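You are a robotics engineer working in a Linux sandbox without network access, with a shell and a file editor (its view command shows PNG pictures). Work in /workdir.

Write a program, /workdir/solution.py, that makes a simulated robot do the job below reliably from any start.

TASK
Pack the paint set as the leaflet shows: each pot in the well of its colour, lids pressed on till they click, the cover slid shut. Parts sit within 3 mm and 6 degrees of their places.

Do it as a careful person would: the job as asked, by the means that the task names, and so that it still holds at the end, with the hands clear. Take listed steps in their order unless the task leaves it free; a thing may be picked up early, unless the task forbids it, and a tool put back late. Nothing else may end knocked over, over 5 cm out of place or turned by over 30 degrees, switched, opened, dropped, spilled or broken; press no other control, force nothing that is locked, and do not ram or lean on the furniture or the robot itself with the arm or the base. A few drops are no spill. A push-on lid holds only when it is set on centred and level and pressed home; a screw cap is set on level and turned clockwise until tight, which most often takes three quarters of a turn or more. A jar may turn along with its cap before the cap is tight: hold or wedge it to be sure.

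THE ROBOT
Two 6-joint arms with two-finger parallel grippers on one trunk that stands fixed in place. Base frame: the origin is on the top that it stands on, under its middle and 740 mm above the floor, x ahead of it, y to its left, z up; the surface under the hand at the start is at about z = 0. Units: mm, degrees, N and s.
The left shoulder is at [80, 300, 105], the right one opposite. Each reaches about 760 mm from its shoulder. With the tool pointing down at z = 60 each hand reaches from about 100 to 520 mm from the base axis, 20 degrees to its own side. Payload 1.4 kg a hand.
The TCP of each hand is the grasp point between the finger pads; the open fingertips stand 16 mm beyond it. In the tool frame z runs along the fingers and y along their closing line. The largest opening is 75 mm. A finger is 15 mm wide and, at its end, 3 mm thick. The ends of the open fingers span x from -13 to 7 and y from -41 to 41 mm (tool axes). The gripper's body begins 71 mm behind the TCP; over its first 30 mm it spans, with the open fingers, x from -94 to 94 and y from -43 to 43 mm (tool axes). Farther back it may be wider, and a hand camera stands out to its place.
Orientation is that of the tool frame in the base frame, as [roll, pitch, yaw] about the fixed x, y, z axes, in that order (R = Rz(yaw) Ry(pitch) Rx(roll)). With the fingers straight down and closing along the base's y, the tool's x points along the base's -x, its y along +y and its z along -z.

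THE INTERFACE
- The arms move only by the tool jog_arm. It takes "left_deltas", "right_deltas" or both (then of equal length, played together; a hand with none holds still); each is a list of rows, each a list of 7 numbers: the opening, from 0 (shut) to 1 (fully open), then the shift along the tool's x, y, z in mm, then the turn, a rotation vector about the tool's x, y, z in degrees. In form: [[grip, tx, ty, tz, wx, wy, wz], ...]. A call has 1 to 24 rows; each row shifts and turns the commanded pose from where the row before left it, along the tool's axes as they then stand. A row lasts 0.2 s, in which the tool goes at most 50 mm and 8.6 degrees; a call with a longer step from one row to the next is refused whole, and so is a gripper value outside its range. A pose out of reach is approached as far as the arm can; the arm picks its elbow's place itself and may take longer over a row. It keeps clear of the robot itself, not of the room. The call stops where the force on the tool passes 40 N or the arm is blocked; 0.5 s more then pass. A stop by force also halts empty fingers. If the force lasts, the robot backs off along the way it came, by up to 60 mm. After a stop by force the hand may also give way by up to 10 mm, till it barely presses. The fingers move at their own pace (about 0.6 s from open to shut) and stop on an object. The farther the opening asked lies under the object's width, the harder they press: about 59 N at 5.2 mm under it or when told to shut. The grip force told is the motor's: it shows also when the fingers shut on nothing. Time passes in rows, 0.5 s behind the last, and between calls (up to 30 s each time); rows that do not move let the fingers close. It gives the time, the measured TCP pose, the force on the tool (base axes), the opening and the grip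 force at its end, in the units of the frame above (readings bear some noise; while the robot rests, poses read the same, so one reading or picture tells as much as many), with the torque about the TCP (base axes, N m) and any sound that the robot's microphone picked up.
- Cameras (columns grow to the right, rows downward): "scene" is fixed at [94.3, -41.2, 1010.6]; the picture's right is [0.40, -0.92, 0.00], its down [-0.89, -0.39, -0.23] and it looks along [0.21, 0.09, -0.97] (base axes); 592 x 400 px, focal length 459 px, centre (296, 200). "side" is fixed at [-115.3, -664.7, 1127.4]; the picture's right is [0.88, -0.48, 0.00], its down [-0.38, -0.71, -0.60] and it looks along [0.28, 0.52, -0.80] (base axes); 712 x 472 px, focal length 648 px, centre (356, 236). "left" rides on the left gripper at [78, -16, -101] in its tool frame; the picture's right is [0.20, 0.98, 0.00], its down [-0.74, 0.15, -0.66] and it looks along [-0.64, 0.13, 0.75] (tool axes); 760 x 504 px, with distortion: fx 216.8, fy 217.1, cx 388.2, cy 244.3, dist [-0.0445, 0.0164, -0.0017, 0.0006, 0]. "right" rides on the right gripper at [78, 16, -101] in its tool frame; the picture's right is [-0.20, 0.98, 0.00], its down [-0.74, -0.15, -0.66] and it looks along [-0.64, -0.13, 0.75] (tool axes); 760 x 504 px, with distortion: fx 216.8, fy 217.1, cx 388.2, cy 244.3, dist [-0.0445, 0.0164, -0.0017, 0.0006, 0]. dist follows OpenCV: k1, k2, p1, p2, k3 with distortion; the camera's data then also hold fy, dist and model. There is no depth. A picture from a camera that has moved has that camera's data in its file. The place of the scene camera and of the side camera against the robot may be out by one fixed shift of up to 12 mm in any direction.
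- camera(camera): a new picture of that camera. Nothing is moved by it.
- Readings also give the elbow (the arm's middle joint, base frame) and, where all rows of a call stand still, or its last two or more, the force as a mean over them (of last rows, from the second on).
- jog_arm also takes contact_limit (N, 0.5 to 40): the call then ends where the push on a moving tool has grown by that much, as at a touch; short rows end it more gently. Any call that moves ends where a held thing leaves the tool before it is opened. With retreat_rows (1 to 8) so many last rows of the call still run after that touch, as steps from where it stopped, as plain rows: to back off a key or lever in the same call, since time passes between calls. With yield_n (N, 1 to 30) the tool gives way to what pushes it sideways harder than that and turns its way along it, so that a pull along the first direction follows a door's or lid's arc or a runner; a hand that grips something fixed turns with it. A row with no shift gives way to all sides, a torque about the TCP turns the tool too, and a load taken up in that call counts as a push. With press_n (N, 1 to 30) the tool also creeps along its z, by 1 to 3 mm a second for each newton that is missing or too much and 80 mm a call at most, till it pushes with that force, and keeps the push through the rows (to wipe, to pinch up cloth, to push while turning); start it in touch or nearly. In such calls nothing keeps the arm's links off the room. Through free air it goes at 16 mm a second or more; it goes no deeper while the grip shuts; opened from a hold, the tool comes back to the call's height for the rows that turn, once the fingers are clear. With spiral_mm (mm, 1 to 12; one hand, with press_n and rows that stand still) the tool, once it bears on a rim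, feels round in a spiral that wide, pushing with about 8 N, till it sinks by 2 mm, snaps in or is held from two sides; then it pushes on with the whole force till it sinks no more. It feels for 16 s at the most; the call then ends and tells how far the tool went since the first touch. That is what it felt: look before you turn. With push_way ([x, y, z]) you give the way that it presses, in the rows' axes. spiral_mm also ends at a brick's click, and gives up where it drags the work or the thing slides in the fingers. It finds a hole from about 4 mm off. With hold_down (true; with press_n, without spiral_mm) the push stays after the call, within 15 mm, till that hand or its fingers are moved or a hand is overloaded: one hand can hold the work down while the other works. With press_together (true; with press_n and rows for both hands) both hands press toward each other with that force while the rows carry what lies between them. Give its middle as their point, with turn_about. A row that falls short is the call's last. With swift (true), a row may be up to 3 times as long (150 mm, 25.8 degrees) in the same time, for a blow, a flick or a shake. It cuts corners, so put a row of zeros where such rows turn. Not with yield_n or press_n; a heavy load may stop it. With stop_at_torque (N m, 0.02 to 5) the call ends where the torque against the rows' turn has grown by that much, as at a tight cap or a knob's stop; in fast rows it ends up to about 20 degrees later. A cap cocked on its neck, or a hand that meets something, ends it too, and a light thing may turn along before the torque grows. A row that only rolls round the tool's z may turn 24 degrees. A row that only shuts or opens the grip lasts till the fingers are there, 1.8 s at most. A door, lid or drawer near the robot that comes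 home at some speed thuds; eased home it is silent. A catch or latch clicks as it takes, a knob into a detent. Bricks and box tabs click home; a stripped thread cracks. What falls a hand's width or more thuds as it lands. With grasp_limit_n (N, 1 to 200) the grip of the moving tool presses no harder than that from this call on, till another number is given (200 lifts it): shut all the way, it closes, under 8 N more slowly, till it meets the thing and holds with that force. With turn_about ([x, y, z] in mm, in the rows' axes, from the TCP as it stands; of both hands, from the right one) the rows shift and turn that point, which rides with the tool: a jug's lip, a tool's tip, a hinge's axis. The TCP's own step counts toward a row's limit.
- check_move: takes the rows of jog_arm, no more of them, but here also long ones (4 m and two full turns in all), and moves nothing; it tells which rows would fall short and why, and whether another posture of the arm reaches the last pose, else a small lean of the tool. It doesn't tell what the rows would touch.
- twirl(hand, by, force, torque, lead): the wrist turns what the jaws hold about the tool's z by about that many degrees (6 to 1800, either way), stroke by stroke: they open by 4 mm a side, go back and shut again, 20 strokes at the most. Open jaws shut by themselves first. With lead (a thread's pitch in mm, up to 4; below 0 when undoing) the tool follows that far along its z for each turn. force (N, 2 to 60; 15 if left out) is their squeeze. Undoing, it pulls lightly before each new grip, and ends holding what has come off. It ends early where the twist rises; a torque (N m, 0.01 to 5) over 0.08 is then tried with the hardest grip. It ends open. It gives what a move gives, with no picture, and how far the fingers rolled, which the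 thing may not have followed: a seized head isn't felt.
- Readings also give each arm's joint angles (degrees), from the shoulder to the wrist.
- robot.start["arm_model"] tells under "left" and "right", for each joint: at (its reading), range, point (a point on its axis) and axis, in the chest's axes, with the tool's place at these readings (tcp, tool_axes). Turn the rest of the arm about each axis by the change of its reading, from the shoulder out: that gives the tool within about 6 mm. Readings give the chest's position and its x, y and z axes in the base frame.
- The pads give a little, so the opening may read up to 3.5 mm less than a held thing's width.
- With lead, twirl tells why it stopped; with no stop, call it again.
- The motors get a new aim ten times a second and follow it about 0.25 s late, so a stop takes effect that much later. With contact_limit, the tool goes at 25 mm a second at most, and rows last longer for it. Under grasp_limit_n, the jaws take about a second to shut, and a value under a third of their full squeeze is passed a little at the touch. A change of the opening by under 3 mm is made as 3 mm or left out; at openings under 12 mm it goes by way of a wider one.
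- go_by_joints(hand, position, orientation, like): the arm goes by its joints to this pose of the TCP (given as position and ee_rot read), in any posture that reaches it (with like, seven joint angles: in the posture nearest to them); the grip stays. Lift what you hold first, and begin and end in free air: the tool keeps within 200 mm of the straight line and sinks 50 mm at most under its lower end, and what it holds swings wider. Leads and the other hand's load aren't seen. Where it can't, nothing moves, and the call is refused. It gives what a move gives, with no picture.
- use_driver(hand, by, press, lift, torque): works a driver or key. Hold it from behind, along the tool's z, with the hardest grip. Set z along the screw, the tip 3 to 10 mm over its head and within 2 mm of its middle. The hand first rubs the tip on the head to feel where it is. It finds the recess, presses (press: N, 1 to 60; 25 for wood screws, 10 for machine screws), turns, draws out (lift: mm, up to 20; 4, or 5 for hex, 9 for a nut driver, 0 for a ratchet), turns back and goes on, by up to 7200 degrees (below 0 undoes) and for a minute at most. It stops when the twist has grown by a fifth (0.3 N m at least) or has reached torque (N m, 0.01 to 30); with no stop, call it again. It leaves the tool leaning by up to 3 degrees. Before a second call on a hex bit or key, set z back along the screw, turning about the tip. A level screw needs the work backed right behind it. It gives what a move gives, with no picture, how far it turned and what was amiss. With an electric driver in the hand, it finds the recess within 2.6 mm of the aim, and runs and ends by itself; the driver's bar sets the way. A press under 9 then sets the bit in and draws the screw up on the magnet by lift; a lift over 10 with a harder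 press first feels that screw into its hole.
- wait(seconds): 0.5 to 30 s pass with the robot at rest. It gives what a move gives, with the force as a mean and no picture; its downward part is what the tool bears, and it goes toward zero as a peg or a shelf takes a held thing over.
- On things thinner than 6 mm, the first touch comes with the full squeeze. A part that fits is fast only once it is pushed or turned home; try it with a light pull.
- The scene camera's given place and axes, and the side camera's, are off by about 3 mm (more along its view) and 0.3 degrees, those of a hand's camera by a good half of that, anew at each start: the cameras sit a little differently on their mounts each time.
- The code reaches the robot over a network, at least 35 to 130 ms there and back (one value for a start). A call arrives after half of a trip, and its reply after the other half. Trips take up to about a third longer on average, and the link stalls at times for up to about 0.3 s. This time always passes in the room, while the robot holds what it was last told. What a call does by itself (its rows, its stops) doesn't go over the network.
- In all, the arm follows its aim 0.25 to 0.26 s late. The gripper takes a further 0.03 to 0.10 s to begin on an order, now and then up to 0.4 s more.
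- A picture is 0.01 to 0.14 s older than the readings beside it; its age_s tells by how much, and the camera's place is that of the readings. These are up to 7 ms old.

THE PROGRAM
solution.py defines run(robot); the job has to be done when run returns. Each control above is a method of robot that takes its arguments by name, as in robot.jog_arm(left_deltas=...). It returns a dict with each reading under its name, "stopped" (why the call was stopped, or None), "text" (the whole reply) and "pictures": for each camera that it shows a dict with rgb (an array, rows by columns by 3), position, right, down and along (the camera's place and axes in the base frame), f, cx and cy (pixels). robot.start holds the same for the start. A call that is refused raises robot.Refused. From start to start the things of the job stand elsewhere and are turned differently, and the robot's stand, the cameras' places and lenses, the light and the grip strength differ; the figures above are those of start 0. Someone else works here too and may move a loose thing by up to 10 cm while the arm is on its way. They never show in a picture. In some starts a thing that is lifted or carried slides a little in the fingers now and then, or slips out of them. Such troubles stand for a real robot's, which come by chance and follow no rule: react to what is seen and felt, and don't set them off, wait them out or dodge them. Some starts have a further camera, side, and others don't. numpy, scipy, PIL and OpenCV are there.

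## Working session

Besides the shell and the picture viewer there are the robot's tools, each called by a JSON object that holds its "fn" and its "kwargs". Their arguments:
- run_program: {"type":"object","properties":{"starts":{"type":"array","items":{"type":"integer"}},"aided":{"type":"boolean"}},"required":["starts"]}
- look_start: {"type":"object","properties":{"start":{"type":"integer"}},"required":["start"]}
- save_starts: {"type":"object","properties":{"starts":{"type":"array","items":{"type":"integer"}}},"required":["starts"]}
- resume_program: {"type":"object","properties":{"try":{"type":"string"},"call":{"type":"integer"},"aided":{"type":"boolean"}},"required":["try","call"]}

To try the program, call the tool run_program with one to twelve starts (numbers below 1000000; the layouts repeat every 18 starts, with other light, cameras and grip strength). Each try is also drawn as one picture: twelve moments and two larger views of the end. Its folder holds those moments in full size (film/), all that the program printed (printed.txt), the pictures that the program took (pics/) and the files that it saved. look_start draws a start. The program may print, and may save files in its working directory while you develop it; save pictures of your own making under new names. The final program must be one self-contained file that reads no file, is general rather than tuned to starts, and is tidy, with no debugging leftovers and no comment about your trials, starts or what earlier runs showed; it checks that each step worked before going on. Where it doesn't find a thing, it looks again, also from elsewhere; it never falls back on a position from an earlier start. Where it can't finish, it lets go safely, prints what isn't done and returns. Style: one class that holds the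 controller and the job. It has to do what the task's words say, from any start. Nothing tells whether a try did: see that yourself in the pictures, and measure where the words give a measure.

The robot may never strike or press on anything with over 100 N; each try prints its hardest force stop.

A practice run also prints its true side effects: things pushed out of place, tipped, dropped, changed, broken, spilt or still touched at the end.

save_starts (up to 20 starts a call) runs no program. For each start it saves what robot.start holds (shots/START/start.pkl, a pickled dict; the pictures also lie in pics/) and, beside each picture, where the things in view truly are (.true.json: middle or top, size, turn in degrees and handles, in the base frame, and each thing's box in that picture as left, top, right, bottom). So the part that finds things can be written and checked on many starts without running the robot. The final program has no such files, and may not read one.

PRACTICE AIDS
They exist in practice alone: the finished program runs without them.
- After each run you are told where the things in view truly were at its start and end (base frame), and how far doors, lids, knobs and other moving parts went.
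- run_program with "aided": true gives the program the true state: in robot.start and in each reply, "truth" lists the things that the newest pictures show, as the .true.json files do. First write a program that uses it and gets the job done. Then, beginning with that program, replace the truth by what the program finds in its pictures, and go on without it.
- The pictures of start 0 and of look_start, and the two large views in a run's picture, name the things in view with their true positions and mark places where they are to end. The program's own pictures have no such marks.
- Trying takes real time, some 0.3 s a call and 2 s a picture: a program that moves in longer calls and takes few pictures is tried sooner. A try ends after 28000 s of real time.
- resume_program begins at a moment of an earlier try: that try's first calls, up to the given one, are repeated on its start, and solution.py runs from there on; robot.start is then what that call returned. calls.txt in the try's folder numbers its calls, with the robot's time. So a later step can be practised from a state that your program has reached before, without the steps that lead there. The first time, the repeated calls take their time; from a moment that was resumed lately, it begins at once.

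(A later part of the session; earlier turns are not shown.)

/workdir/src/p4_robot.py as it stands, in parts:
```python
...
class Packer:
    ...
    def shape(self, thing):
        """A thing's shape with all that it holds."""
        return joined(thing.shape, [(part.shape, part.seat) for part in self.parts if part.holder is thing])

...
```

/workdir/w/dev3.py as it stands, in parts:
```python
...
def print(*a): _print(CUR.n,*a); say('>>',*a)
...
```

```bash
cd /workdir; sed -n '/^325 ==/,/^345/p' runs/028_start76/dev.txt | cut -c1-200 | head -14; sed -n '/^276 ==/,/^300/p' runs/028_start72/dev.txt | cut -c1-200 | head -12; head -8 runs/030*/dev.txt | cut -c1-200; cd w; python show.py 031_start76 346 1.6 "(120,0,640,400)"; ls ../runs/031_start76/film; python - <<'E'
import cv2,numpy as np,glob
a=cv2.imread('m.png'); b=cv2.imread(sorted(glob.glob('../runs/031_start76/film/*.png'))[-1]); print(a.shape,b.shape)
b=cv2.resize(b,None,fx=a.shape[0]/b.shape[0],fy=a.shape[0]/b.shape[0]); cv2.imwrite('m.png',np.hstack([a,b[:a.shape[0]]]))
E
```

```text
325 == lid of the red pot left lean 38 hold 0 val 0.66 from [200 -65   0   0] goal None case [ 396   24   -1 -154]
332   spot lid of the red pot OK 74 0.88 [-2.  -3.6  2.8 -0.3 -1.  -0. ] z 2.8
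334   spot lid of the red pot OK 73 0.8 [-1.5 -0.5  0.5  0.2 -0.1  0. ] z 3.3
338   load 40 0.87 [-0.2  0.1  0.1  0.1  0.1  0. ] slid 0 w 31.1
340   spot case OK 666 0.86 [ 16.5 -11.2  -0.7  -0.1   0.3   0.4] z -1.6
340   watch [ 15.5 -13.4  39.5  -0.4   0.2  -0.4] case 666 0.86 20.6 | load 40 0.93 [-0.  -0.   0.1 -0.  -0.1 -0. ] slid 0 w 31.1 trim [-0.2 -0.1  0.5]
342   watch [ 0.4  2.3 32.6  0.6  0.8  0.2] case 711 0.84 2.4 | load 40 0.93 [-0.4 -0.1  0.2 -0.  -0.1 -0. ] slid 1 w 31.1 trim [ 0.4 -0.2  1.5]
344   watch [ 1.4 -2.3 23.8 -0.  14.6 -0.3] case 731 0.88 1.9 | load 40 0.8 [-0.8 -0.1  0.4  0.1 -0.3  0. ] slid 6 w 31.1 trim [0.3 0.4 0.5]
346   watch [ 3.5 -0.  17.1 -0.  15.2 -0.3] case 712 0.86 0.3 | load 40 1.0 [-1.1 -0.1  0.5  0.  -0.2  0. ] slid 3 w 31.1 trim [0.5 0.4 0.6]
347   push [-1.  -0.7  9.3 -0.4 -0.3 -0.4] F [3.7, -6.0, 4.2]
348   push [ 0.6  1.5 19.8  0.3  0.2 -0. ] F [-5.2, 6.5, -2.4]
350   watch [ 4.1 -0.  21.  -0.1 15.  -0.3] case 722 0.85 0.3 | load 40 0.9 [-0.7 -0.   0.2 -0.   0.1 -0. ] slid 2 w 31.1 trim [ 0.6  0.5 -0.4]
351   push [ 0.6 -1.9  8.3 -0.7 -0.8  0.1] F [0.6, 1.0, 2.0]
352   push [-0.2 -0.1 21.8  0.2 -0.1 -0.4] F [-3.1, 4.0, -1.7]
276 == lid of the yellow pot left lean 18 hold 0 val 0.76 from [ 222 -149    0    0] goal None case [311  79   0 -84]
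278   spot lid of the yellow pot OK 73 0.97 [ 3.2 -2.1  3.  -0.2 -1.   0. ] z 3.0
280   spot lid of the yellow pot OK 73 0.97 [-0.4 -2.1 -0.2 -0.1  0.7  0. ] z 2.8
284   load 40 0.72 [-3.8 -0.3  6.9  0.1  4.8  0. ] slid 16 w 31.3
286   watch [ 0.7 -0.8 37.2  0.1  0.5 -0.6] case 936 0.85 2.1 | load 38 0.71 [-0.1 -0.   0.1  0.1  0.1  0. ] slid 0 w 31.3 trim [ 0.7 -1.3  2.7]
288   watch [ 2.5  1.  19.7 -0.7 14.5  0.3] case 903 0.82 2.4 | load 39 0.72 [-0.4 -0.   0.5  0.  -0.1  0. ] slid 3 w 31.3 trim [ 0.4 -1.1  2.4]
289   push [ 2.5  0.6 10.4  0.6 -1.2  0.1] F [1.4, -0.7, 7.1]
290   push [ 0.3 -0.7 22.2 -0.3  0.1 -0.4] F [-2.5, 0.6, -1.7]
292   watch [ 5.7 -0.  18.  -0.4 15.1  0.1] case 917 0.82 0.7 | load 40 0.95 [ 1.2  0.2 -1.   0.   0.1  0. ] slid 5 w 31.3 trim [ 0.4 -0.9  2.1]
293   push [ 2.8  0.8  9.   0.5 -0.9 -0.2] F [2.1, -3.0, 4.6]
294   push [-0.9  1.  23.2 -0.1  0.2  0.3] F [-2.5, 0.0, -3.5]
296   watch [ 4.5 -0.9 19.7  0.  15.3  0.1] case 922 0.83 1.1 | load 40 0.8 [ 1.   0.1 -0.8  0.   0.2  0. ] slid 7 w 31.3 trim [ 0.5 -0.8  1.8]
278   spot lid of the yellow pot OK 73 0.96 [ 3.4 -2.8  2.6 -0.3 -0.9 -0. ] z 2.6
280   spot lid of the yellow pot OK 73 0.96 [-0.6 -1.1  0.6  0.1  0.4  0. ] z 3.1
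284   load 41 0.68 [ 2.6  0.4  2.6  0.2 -1.5  0. ] slid 23 w 31.3
286   watch [ 0.9 -1.  37.7  0.1  0.5 -0.6] case 942 0.82 2.0 | load 41 1.0 [-0.2  0.1  0.2  0.1  0.1  0. ] slid -0 w 31.3 trim [ 1.  -1.1  2.7]
291 T 15 lift -1.5 touch [3.8 0.9 6.1] drag [-2.4  1.8  5.6] level [-1.2  0.7  1.9] OK
297 T 15 lift 0 touch [4.1 1.3 6.5] drag [-2.1  1.8  6.1] level [-0.5  1.3  2. ] OK
303 T 15 lift 1.5 touch [3.9 0.4 6.7] drag [-2.2  2.   6.4] level [-0.5  1.2  1.9] OK
309 T 15 lift 3 touch [ 2.8 -0.1  7.2] drag [-4.1  1.   9.3] level [-0.9  0.9  2.4] OK
00_0s.png
01_31s.png
02_57s.png
03_101s.png
04_128s.png
05_162s.png
06_203s.png
07_255s.png
08_325s.png
09_453s.png
10_558s.png
11_657s.png
(640, 832, 3) (400, 640, 3)
```

View /workdir/w/m.png

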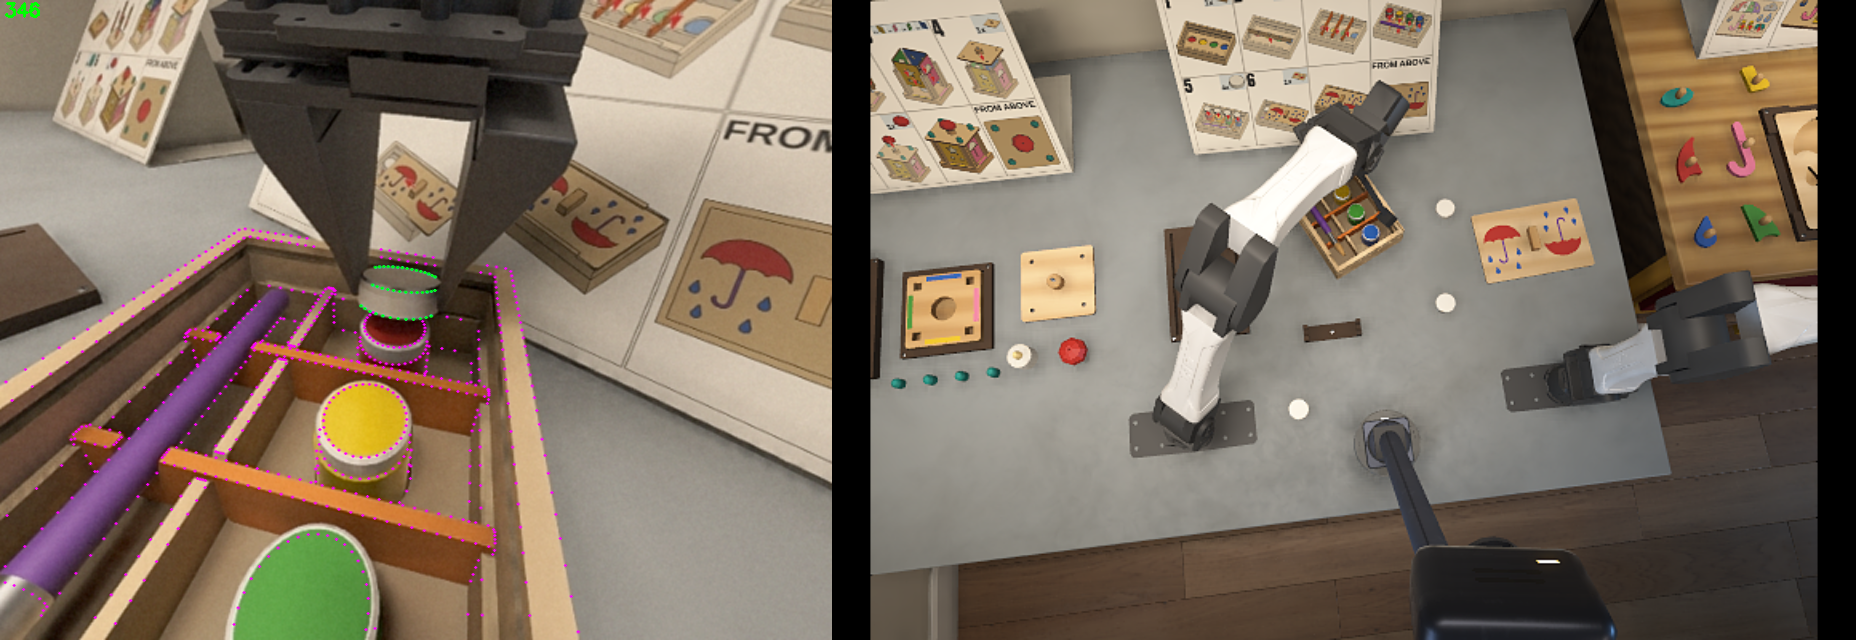

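```bash
cd /workdir; wc src/*; sed -n 1,420p src/p4_robot.py
```

```text
    9    42   328 src/p0_head.py
  194  1095  8444 src/p1_geom.py
  234  1728 11696 src/p2_shapes.py
  219  1683 12664 src/p3_vision.py
  844  5174 45770 src/p4_robot.py
 1500  9722 78902 total


# ---------------------------------------------------------------- the things of the job

FRICTION = np.array([0.25, 0.8, 0.65, 0.5, 0.45, 0.5])  # degrees by which each joint trails its command
USUAL_OFFSETS, OFFSET_SPREAD = np.array([0, -0.9, 0.7, 0, 0, 0]), np.array([1.0, 0.4, 0.5, 3.0, 1.0, 3.0])
FULL_WIDTH = 75.0
CRUISE = 66.0  # height of a load's underside on its way
SLIDE = 168.0  # how far out of its home the cover is laid on the case
PALM = box((-62, 12), (-62, 62), (-95, -55), DARK)
TIGHT = 0.25  # merit of a plan below which a better one is sought
LEANS = (-32, -24, -16, -8, 0, 6, 12, 18, 24, 30, 38)
SURE = {"rack": 0.8, "case": 0.8, "cover": 0.85, "brush": 0.86, "pot": 0.72, "lid": 0.89, "divider": 0.8}


def thing_of(name, kind, shape, grips, squeeze, ways=(), asides=(0,)):
    """A grip is a point, a heading and a width. A way is a row of poses in the case that ends at the thing's home.

    A thing in a tight spot may be taken with the hand aside, so that one closing finger draws it over.
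    """
    x, y, z, heading, width, aside, lean = np.reshape([(*g, a, n) for g in grips for a in asides for n in LEANS], (-1, 7)).T
    return Record(name=name, kind=kind, shape=shape, holds=hold_at(x, y, z, heading, lean), widths=width,
                  asides=at(0, aside), openings=width + np.maximum(22, 2 * np.abs(aside) + 7), squeeze=squeeze,
                  liking=(1 - np.abs(lean - 8) / 120) * (1 - np.abs(aside) / 36), ways=np.array(ways),
                  pose=None, holder=None, seat=None)


def divider_of(name, shape, x, y, yaws, grips, twist):
    """A divider passes the lips of the case askew and is turned straight below them."""
    ways = [at(x, y, [CRUISE, 37, 37, FLOOR], yaw + side * twist * np.array([1, 1, 0, 0]))
            for yaw in yaws for side in (1, -1)]
    return thing_of(name, "divider", shape, grips, 200, ways)


def paint_set():
    """The parts in the leaflet's order."""
    long = divider_shape(87.6, [(x, 3.6) for x in SLOT_X], WOOD)
    short = divider_shape(57.55, [(BRUSH_Y, 7.5)], ORANGE)
    yaws = (0, 180, 15, -15, 165, 195)
    parts = [divider_of("long divider", long, 0, SLOT_Y, (0, 180), [(-12, 0, 17, 0, 4), (12, 0, 17, 180, 4)], 14)]
    parts += [divider_of(f"short divider {k + 1}", short, x, 0, (90,), [(4, 0, 17, 0, 4), (8, 0, 17, 180, 4)], 20)
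              for k, x in enumerate(SLOT_X)]
    parts += [thing_of(f"{name} pot", "pot", pot_shape(colour), [(0, 0, 23, 0, 30)], 30,
                       [at(x, WELL_Y, [CRUISE, 16, WELL_FLOOR], yaw) for yaw in yaws])
              for x, (name, colour) in zip(WELL_X, PAINTS.items())]
    parts += [thing_of("brush", "brush", brush_shape(), [(-20, 0, 8, 0, 12), (-21.5, 0, 8, 180, 12)], 30,
                       [at(0, BRUSH_Y, [CRUISE, 36, 23])])]
    parts += [thing_of(f"lid of the {name} pot", "lid", lid_shape(), [(0, 0, 8.5, 0, 32)], 40,
                       [at(x, WELL_Y, [CRUISE, 38, WELL_FLOOR + 25], yaw) @ turn(1, [0, tilt, 0])
                        for yaw in yaws for tilt in (15, -15)], (0, 18, -18))
              for x, name in zip(WELL_X, PAINTS)]
    parts += [thing_of("cover", "cover", cover_shape(), [(0, 0, 13, 90, 12), (0, 0, 13, -90, 12)], 200,
                       [at(2 + np.array([SLIDE, SLIDE, -12, -5, 0]), 0, [CRUISE, SHELF, SHELF + 3, SHELF + 35, SHELF])])]
    return parts


def stances(thing, pose):
    """The poses of a thing that look the same as the given one."""
    return pose @ turn(2, np.arange(0, 360, thing.shape.period or 15))


def hover(tool, height):
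    """Tool poses drawn back from a grip: a little straight up, and then along the fingers."""
    return raised(tool, 12) @ at(z=(height - 12) / tool[..., 2, 2])


# ---------------------------------------------------------------- the job

class Packer:
    """Controller of the two arms and the packing job."""

    def __init__(self, robot):
        self.robot, self.reply, self.clicked = robot, robot.start, False
        self.arms = [Record(name=name, side=side, links=arm_links(robot.start, name), command=read_pose(robot.start, name),
                            lens=inv(read_pose(robot.start, name)) @ camera_pose(robot.start["pictures"][name]),
                            offsets=USUAL_OFFSETS, trim=np.zeros(3), width=FULL_WIDTH, load=None, calibrated=False, drift=1.0)
                     for side, name in enumerate(("left", "right"))]
        self.working, self.lost = None, True
        self.parts = paint_set()
        walls = [(0, side * 61.5, 41, heading, 7) for side in (-1, 1) for heading in (0, 180)]
        self.case = thing_of("case", "case", case_shape(), walls + [(-91.5, 0, 41, h, 7) for h in (-90, 90)], 200)
        self.rack = thing_of("rack", "rack", rack_shape(), [], 0)
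        for k, divider in enumerate(self.parts[:4]):
            divider.holder, divider.seat = self.rack, at(0, -35 * k, 3)
        self.stand, self.bench = stand_solids([arm.links.base for arm in self.arms]), []
        self.scene_shift, self.sightings, self.failures = np.eye(4), [], []

    # ------------------------------------------------------------ moving

    def read_angles(self, arm):
        return joint_angles(arm.links, read_pose(self.reply, arm.name))

    def angles(self, arm):
        read = self.read_angles(arm)
        return read + arm.offsets + sag(read)

    def tool(self, arm):
        return tool_pose(arm.links, self.angles(arm))

    def opening(self, arm):
        return self.reply[arm.name + "_grip_width"]

    def jog(self, arm, steps, **options):
        rows = [[arm.width / FULL_WIDTH, *map(float, step)] for step in steps]
        self.reply = self.robot.jog_arm(**{arm.name + "_deltas": rows}, **options)
        self.clicked |= any(word in str(self.reply.get("heard")) for word in ("snap", "click"))

    def set_fingers(self, arm, width, **options):
        arm.width = width
        self.jog(arm, [np.zeros(6)], **options)

    def settle(self, arm):
        """Gives an arm in free air its own place as an absolute command, from which later steps count."""
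        arm.command, arm.trim = read_pose(self.reply, arm.name), np.zeros(3)
        self.reply = self.robot.go_by_joints(
            hand=arm.name, position=arm.command[:3, 3].tolist(), like=self.reply[arm.name + "_joint angles"],
            orientation=Rotation.from_matrix(arm.command[:3, :3]).as_euler("xyz", degrees=True).tolist())

    def drive(self, arm, path):
        """Commands a row of joint angles."""
        path, steps = np.asarray(path) - arm.offsets, []
        for pose in tool_pose(arm.links, path - sag(path)):
            step = six_of(inv(arm.command) @ pose)
            count = int(max(np.linalg.norm(step[:3]) / 48, np.linalg.norm(step[3:]) / 8.3)) + 1
            marks = motion(np.outer(np.arange(count + 1) / count, step))
            steps += list(six_of(inv(marks[:-1]) @ marks[1:]))
            arm.command = pose
        for first in range(0, len(steps), 24):
            self.jog(arm, steps[first:first + 24])
            if self.reply["stopped"] or "out of reach" in self.reply["text"]:
                arm.command = read_pose(self.reply, arm.name)
                raise RuntimeError(f"the {arm.name} arm stopped short ({self.reply['stopped'] or 'out of reach'})")

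    def follow(self, arm, poses, touching=False):
        """Takes the tool through poses, leading each joint by its friction; misses in free air trim later moves."""
        path = joint_angles(arm.links, at(*arm.trim) @ np.asarray(poses))
        within = room(arm.links, path - arm.offsets) > -2
        if not within[len(path) // 3:].all():
            raise RuntimeError(f"a place is out of the {arm.name} arm's reach")
        path = path[within]
        steps = np.diff(np.vstack([self.angles(arm), path]), axis=0)
        arm.drift = min(1.0, arm.drift + np.abs(steps.sum(0)).max() / 30)
        self.drive(arm, path + FRICTION * np.clip(steps / 0.02, -1, 1))
        miss = (poses[-1] - self.tool(arm))[:3, 3]
        if not touching:
            if np.linalg.norm(miss) > 18:
                raise RuntimeError(f"something holds the {arm.name} arm back")
            arm.trim = np.clip(arm.trim + 0.4 * np.clip(miss, -4, 4), -5, 5)

    def glide(self, arm, *goals, pace=15.0, touching=False):
        """Goes straight from one tool pose to the next, about pace mm a row."""
        start, poses = self.tool(arm), []
        for goal in goals:
            step = six_of(inv(start) @ goal)
            count = int(max(np.linalg.norm(step[:3]) / pace, np.linalg.norm(step[3:]) / (0.35 * pace))) + 2
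            poses += list(start @ motion(np.outer(np.sin(np.arange(1, count + 1) / count * np.pi / 2), step)))
            start = goal
        self.follow(arm, poses, touching)

    def route(self, arm, goal):
        """Tool poses on a way to a goal that clears everything on the table."""
        start, solids = self.tool(arm), self.obstacles()
        centres, radii = hand_balls(self.opening(arm) if arm.load else arm.width)
        if arm.load:
            points = apply(arm.in_hand, arm.load.shape.edges[::6, :3])
            centres, radii = np.vstack([centres, points]), np.append(radii, np.full(len(points), 2.0))
        best = (-6, None)
        for height, dip in ((0, 0), (15, 0), (0, 50), (25, 50), (0, 120), (25, 120), (50, 0), (50, 200), (0, 300), (90, 300)):
            poses = arc(arm.links, start, goal, np.linspace(0, 1, 41), height, dip)
            angles = joint_angles(arm.links, poses) - arm.offsets
            margins = [(clearance(apply(poses, centres), solids, 60) - radii).min(1),
                       np.nan_to_num(body_gap(arm.links, angles)), 3 * room(arm.links, angles)]
            value = min(margin.min() - min(12, margin[0] - 1, margin[-1] - 1) for margin in margins)
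            best = max(best, (value, poses), key=lambda entry: entry[0])
            if value >= 0:
                break
        if best[1] is None:
            raise RuntimeError(f"the {arm.name} arm finds no free way")
        return best[1]

    def travel(self, arm, goal):
        poses, arm.drift = self.route(arm, goal), 1.0
        steps = six_of(inv(poses[:-1]) @ poses[1:])
        length, angle = np.linalg.norm(steps.reshape(-1, 2, 3), axis=2).sum(0)
        count = int(max(length / 26, angle / 5.2)) + 2
        marks = (1 - np.cos(np.arange(1, count + 1) / count * np.pi)) / 2 * len(steps)
        whole = np.minimum(marks.astype(int), len(steps) - 1)
        self.follow(arm, poses[whole] @ motion(steps[whole] * (marks - whole)[:, None]))

    def park(self, arm, outward=90):
        """Draws an arm in and up, and then swings it to its own side."""
        for swivel in (bearing(arm.links, self.tool(arm)), outward * np.sign(arm.links.base[1])):
            goal = at(*arm.links.base, 0, swivel) @ hold_at(190, 0, 185, 0, 18)
            if np.linalg.norm((goal - self.tool(arm))[:3, 3]) > 25:
                self.travel(arm, goal)

    def engage(self, arm):
        """Makes an arm the one that works; the other one waits at its own side, with its elbow out of the way."""
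        other = self.arms[1 - arm.side]
        if self.working is not arm:
            self.park(other)
            self.travel(other, at(*other.links.base, 0, 90 * np.sign(other.links.base[1])) @ hold_at(350, 0, 260, 0, 38))
        self.working = arm
        if not arm.calibrated:
            self.calibrate(arm)

    # ------------------------------------------------------------ what stands where

    def place_of(self, thing):
        if thing.holder:
            return None if thing.holder.pose is None else thing.holder.pose @ thing.seat
        return thing.pose

    def shape(self, thing):
        """A thing's shape with all that it holds."""
        return joined(thing.shape, [(part.shape, part.seat) for part in self.parts if part.holder is thing])

    def standing(self, *ignored):
        """The things that are known to stand on the table or in one another."""
        ignored = [thing for thing in [*ignored, *(arm.load for arm in self.arms)] if thing]
        return [t for t in [self.case, self.rack] + self.parts if self.place_of(t) is not None
                and not any(other is t or other is t.holder for other in ignored)]

    def obstacles(self, *ignored):
        things = [solid for t in self.standing(*ignored) for solid in moved(self.place_of(t), t.shape.solids)]
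        return self.stand + self.bench + things

    def taken_room(self, *ignored):
        """Blocks within which no further thing can stand."""
        return self.stand + self.bench + [block_of(t.shape, t.pose) for t in self.standing(*ignored) if not t.holder]

    # ------------------------------------------------------------ looking

    def look(self, arm):
        picture = self.robot.camera(camera=arm.name)["pictures"][arm.name]
        tool = self.tool(arm)
        view = view_of(picture, tool @ arm.lens, moved(tool, finger_shape(self.opening(arm)).solids + [PALM]))
        view.tool, view.arm, view.angles, view.range = tool, arm, self.read_angles(arm), 420
        view.hiding = moved(tool @ arm.in_hand, arm.load.shape.solids) if arm.load else []
        view.drift, arm.drift = arm.drift, 0.2
        return view

    def look_from_above(self):
        picture = self.robot.camera(camera="scene")["pictures"]["scene"]
        view = view_of(picture, self.scene_shift @ camera_pose(picture))
        view.range = np.inf
        view.hiding = [solid for arm in self.arms for solid in arm_solids(joint_frames(arm.links, self.angles(arm)))]
        return view

    def locate(self, views, thing, least):
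        """Takes a thing's place from the first picture that shows it surely, or else from the best one."""
        shape, blockers, best = self.shape(thing), self.taken_room(thing), (least, None)
        if thing.kind == "lid":  # cameras disagree on where a lid is, and in a glare a pot's top looks white too
            blockers += [moved(t.pose, [drum(44, 0, 9, OTHER)])[0] for t in self.standing(thing) if not t.shape.period and not t.holder]
        for view in views:
            near = lambda points: np.linalg.norm(points - view.eye, axis=1) < view.range
            best = max([best] + find(view, shape, blockers + view.hiding, near), key=lambda entry: entry[0])
            if best[0] > SURE[thing.kind]:
                if thing.kind in ("rack", "case", "cover"):
                    best = 1, fit_edges(view, shape, best[1], spread_of(3, 3, 3, 0.2, 0.2, 2), view.hiding).pose
                break
        thing.pose = None if best[1] is None else levelled(best[1])
        return best[1] is not None

    def furnish(self, view):
        """Places the fixtures by the rack, and finds the leaflet that leans somewhere behind it."""
        shape, spread = leaflet_shape(), spread_of(12, 16, 4, 0.3, 0.5, 2)
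        fits = [fit_edges(view, shape, self.rack.pose @ at(x, y), spread, view.hiding)
                for x, y in grid(range(190, 291, 25), range(-350, -130, 35))]
        leaflet = levelled(max(fits, key=lambda fit: fit.score).pose) @ at(-4)
        self.bench = moved(self.rack.pose, bench_solids()) + moved(leaflet, shape.solids)

    def survey(self):
        """Finds the things on the table, with the arms swung aside in turn; their cameras fill in what stays hidden."""
        loose = sorted((part for part in self.parts if not part.holder), key=lambda part: part.kind != "cover")
        missing = [self.rack] * (self.rack.pose is None) + [self.case] + loose
        overviews, close_views = [], []
        for swings in ((90, 90), (15, 15), (90, -80), (-80, 90), (130, 130), (55, 55), (-30, -30)):
            for arm in sorted(self.arms, key=lambda arm: -swings[arm.side]):
                self.park(arm, swings[arm.side])
            if not overviews:
                for thing in missing:
                    thing.pose = None
            overviews.append(self.look_from_above())
            for fresh in ([], self.arms):
                close_views += [self.look(arm) for arm in fresh if missing]
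                while missing and self.locate(overviews + close_views, missing[0], SURE[missing[0].kind]):
                    if missing.pop(0) is self.rack:
                        self.furnish(overviews[0])
            if not missing:
                break
        for thing in missing:
            if self.locate(overviews + close_views, thing, 0.62) and thing is self.rack:
                self.furnish(overviews[0])
        for arm in self.arms:
            self.park(arm)
        self.working = None

    def spot(self, view, thing, error):
        """Measures a thing that stands within about error mm of where it is believed, and tells if it is there."""
        shape, prior, slant = self.shape(thing), thing.pose, 0.7 * view.drift if view.arm.calibrated else 3.0
        spread = spread_of(error, error, min(error, 6 * slant), slant, slant, 0.3 * error * bool(shape.period))
        if thing.kind in ("pot", "lid", "brush"):
            prior, spread[2, 2] = levelled(prior, prior[2, 3]), (3 * view.drift) ** 2
        blockers = view.hiding + [solid for solid in self.obstacles(thing) if solid.colour != OTHER]
        starts = [None] + ([fit_colours(view, shape, prior, spread, blockers)[0]] if error > 4 else [])
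        fit = max((fit_edges(view, shape, prior, spread, blockers, start) for start in starts), key=lambda f: f.score)
        if fit.count < (120 if thing is self.case else 30) or fit.share < (0.65 if thing is self.case else 0.55):
            return False
        thing.pose = fit.pose
        if thing.kind in ("case", "cover", "rack") and np.trace(fit.spread[3:, 3:]) < 0.1:
            self.sightings.append(Record(arm=view.arm, thing=thing.name, angles=view.angles, seen=inv(view.tool) @ fit.pose))
        return True

    def seek(self, view, thing, error):
        """Measures a thing, and searches round its place if it has been moved."""
        if self.spot(view, thing, error):
            return True
        before, blockers = thing.pose, view.hiding + self.taken_room(thing)
        near = lambda points: np.linalg.norm(points[:, :2] - before[:2, 3], axis=1) < 140
        for score, thing.pose in find(view, self.shape(thing), blockers, near):
            if score > 0.6 and self.spot(view, thing, 8):
                return True
        thing.pose = before
        return False

    def measure(self, view, thing, error):
        """Measures a thing that has to be in the picture, and tells how many mm its ends lie from where they were."""
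        before = thing.pose
        if not self.seek(view, thing, error):
            self.lost = True
            raise RuntimeError(f"the {thing.name} is not where it was")
        ends = [thing.shape.low, thing.shape.high]
        after = min(stances(thing, thing.pose), key=lambda pose: abs(wrap(yaw_of(pose) - yaw_of(before))))
        return np.linalg.norm((apply(after, ends) - apply(before, ends))[:, :2], axis=1).max()

    def calibrate_camera(self, arm):
        """Finds where the hand's camera truly sits from how it sees the fingers."""
        pose, spread = np.eye(4), spread_of(1.6, 1.6, 2.0, 0.05, 0.05, 0.05)
        for width in (50.0, FULL_WIDTH):
            self.set_fingers(arm, width)
            picture = self.robot.camera(camera=arm.name)["pictures"][arm.name]
            view = view_of(picture, inv(read_pose(self.reply, arm.name)) @ camera_pose(picture))
            fit = fit_edges(view, finger_shape(self.opening(arm)), pose, spread)
            pose, spread = fit.pose, fit.spread
        arm.lens = inv(pose) @ view.pose

    def calibrate_joints(self, arm):
        """Finds the joints' offsets from an arm's sightings: things stand level on the table and seldom move."""
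        sightings = [s for s in self.sightings if s.arm is arm]
        angles, seen = np.array([s.angles + sag(s.angles) for s in sightings]), np.array([s.seen for s in sightings])

        def misfit(offsets):
            poses = tool_pose(arm.links, angles + offsets) @ seen
            steps = six_of(inv(poses[:-1]) @ poses[1:])[:, [0, 1, 5]] / (1.5, 1.5, 0.35)
            level = np.column_stack([poses[:, 2, 3], np.degrees(poses[:, :2, 2]) / 0.3])
            return np.concatenate([steps.ravel(), level.ravel(), (offsets - USUAL_OFFSETS) / OFFSET_SPREAD])

        for loss in ("soft_l1", "cauchy"):
            arm.offsets = least_squares(misfit, arm.offsets, loss=loss, f_scale=1.5).x
        self.case.pose = levelled(tool_pose(arm.links, angles[-1] + arm.offsets) @ seen[-1])

    def calibrate(self, arm):
        """Looks at the case from several postures to learn how the arm's readings are off."""
        self.calibrate_camera(arm)
        for short, heading, lean, height in ((230, 0, 30, 150), (110, 45, 15, 130), (20, 85, 10, 115), (0, 0, 30, 130),
                                             (20, -85, 10, 115), (110, -45, 15, 130), (70, 0, 0, 115)):
            distance = np.linalg.norm(self.case.pose[:2, 3] - arm.links.base)
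            goals = at(*arm.links.base, 0, bearing(arm.links, self.case.pose)) @ hold_at(
                np.clip(distance - short, 150, 350 + 3 * lean) + np.array([0, 30, -30, 60, -60]), 0, height, heading, lean)
            easy = self.ease(arm, goals[:, None], FULL_WIDTH + 30, self.obstacles()) > 0.2
            if easy.any():
                self.travel(arm, goals[easy][0])
                self.case.pose = levelled(self.case.pose)
                self.seek(self.look(arm), self.case, 14)
        if sum(s.arm is arm for s in self.sightings) < 3:
            self.lost = True
            raise RuntimeError(f"the {arm.name} hand's camera does not find the case")
        self.calibrate_joints(arm)
        arm.calibrated = True

    def align_overview(self):
        """Shifts the fixed camera and all that it has found so that it sees the case where the hand does."""
        self.park(self.working)
        by_hand = self.case.pose
        if self.locate([self.look_from_above()], self.case, SURE["case"]) and gap(self.case.pose, by_hand) < 35:
            self.scene_shift = at(*(by_hand - self.case.pose)[:2, 3])
            self.bench = moved(self.scene_shift, self.bench)
            for thing in self.standing():
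                thing.pose = None if thing.holder else self.scene_shift @ thing.pose
        else:
            self.case.pose = by_hand

    # ------------------------------------------------------------ planning

    def ease(self, arm, tools, widths, solids):
        """How easily an arm goes through rows of tool poses among solids: 1 is at ease, 0.1 tight and 0 impossible."""
        grade = lambda margin, *marks: np.interp(margin, marks, (0, 0.1, 1))
        angles = joint_angles(arm.links, tools) - arm.offsets
        ease = grade(room(arm.links, angles).min(-1), 2, 5, 20)
        fit = ease > 0
        if fit.any():
            centres, radii = hand_balls(np.broadcast_to(widths, fit.shape)[fit, None])
            free = (clearance(apply(tools[fit], centres), solids, 55) - radii - 0.08 * radii * (radii > 15)).min((1, 2))
            ease[fit] = np.min([ease[fit], grade(free, -4, 0.5, 4.5), grade(body_gap(arm.links, angles[fit]).min(1), 0, 5, 18)], 0)
        return ease

    def merits(self, arm, thing, tools, loads, widths, solids):
        """Ease of handling a thing, for each way and hold; at the poses in loads the thing itself needs room."""
        merits = self.ease(arm, tools, widths, solids)
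        fit = merits > 0
        if fit.any():
            free = clearance(apply(loads[fit], thing.shape.edges[::6, :3]), solids, 15).min((1, 2))
            merits[fit] = np.minimum(merits[fit], np.clip((free - 2) / 5, 0, 1))
        return merits

    def table_merits(self, thing, pose):
        """Merits of taking a thing from a pose or leaving it there, for each arm, stance and hold."""
        grips = stances(thing, pose)[:, None] @ thing.holds @ thing.asides
        tools, solids = np.stack([hover(grips, CRUISE), hover(grips, 44), grips], 2), self.obstacles(thing, thing.holder)
```

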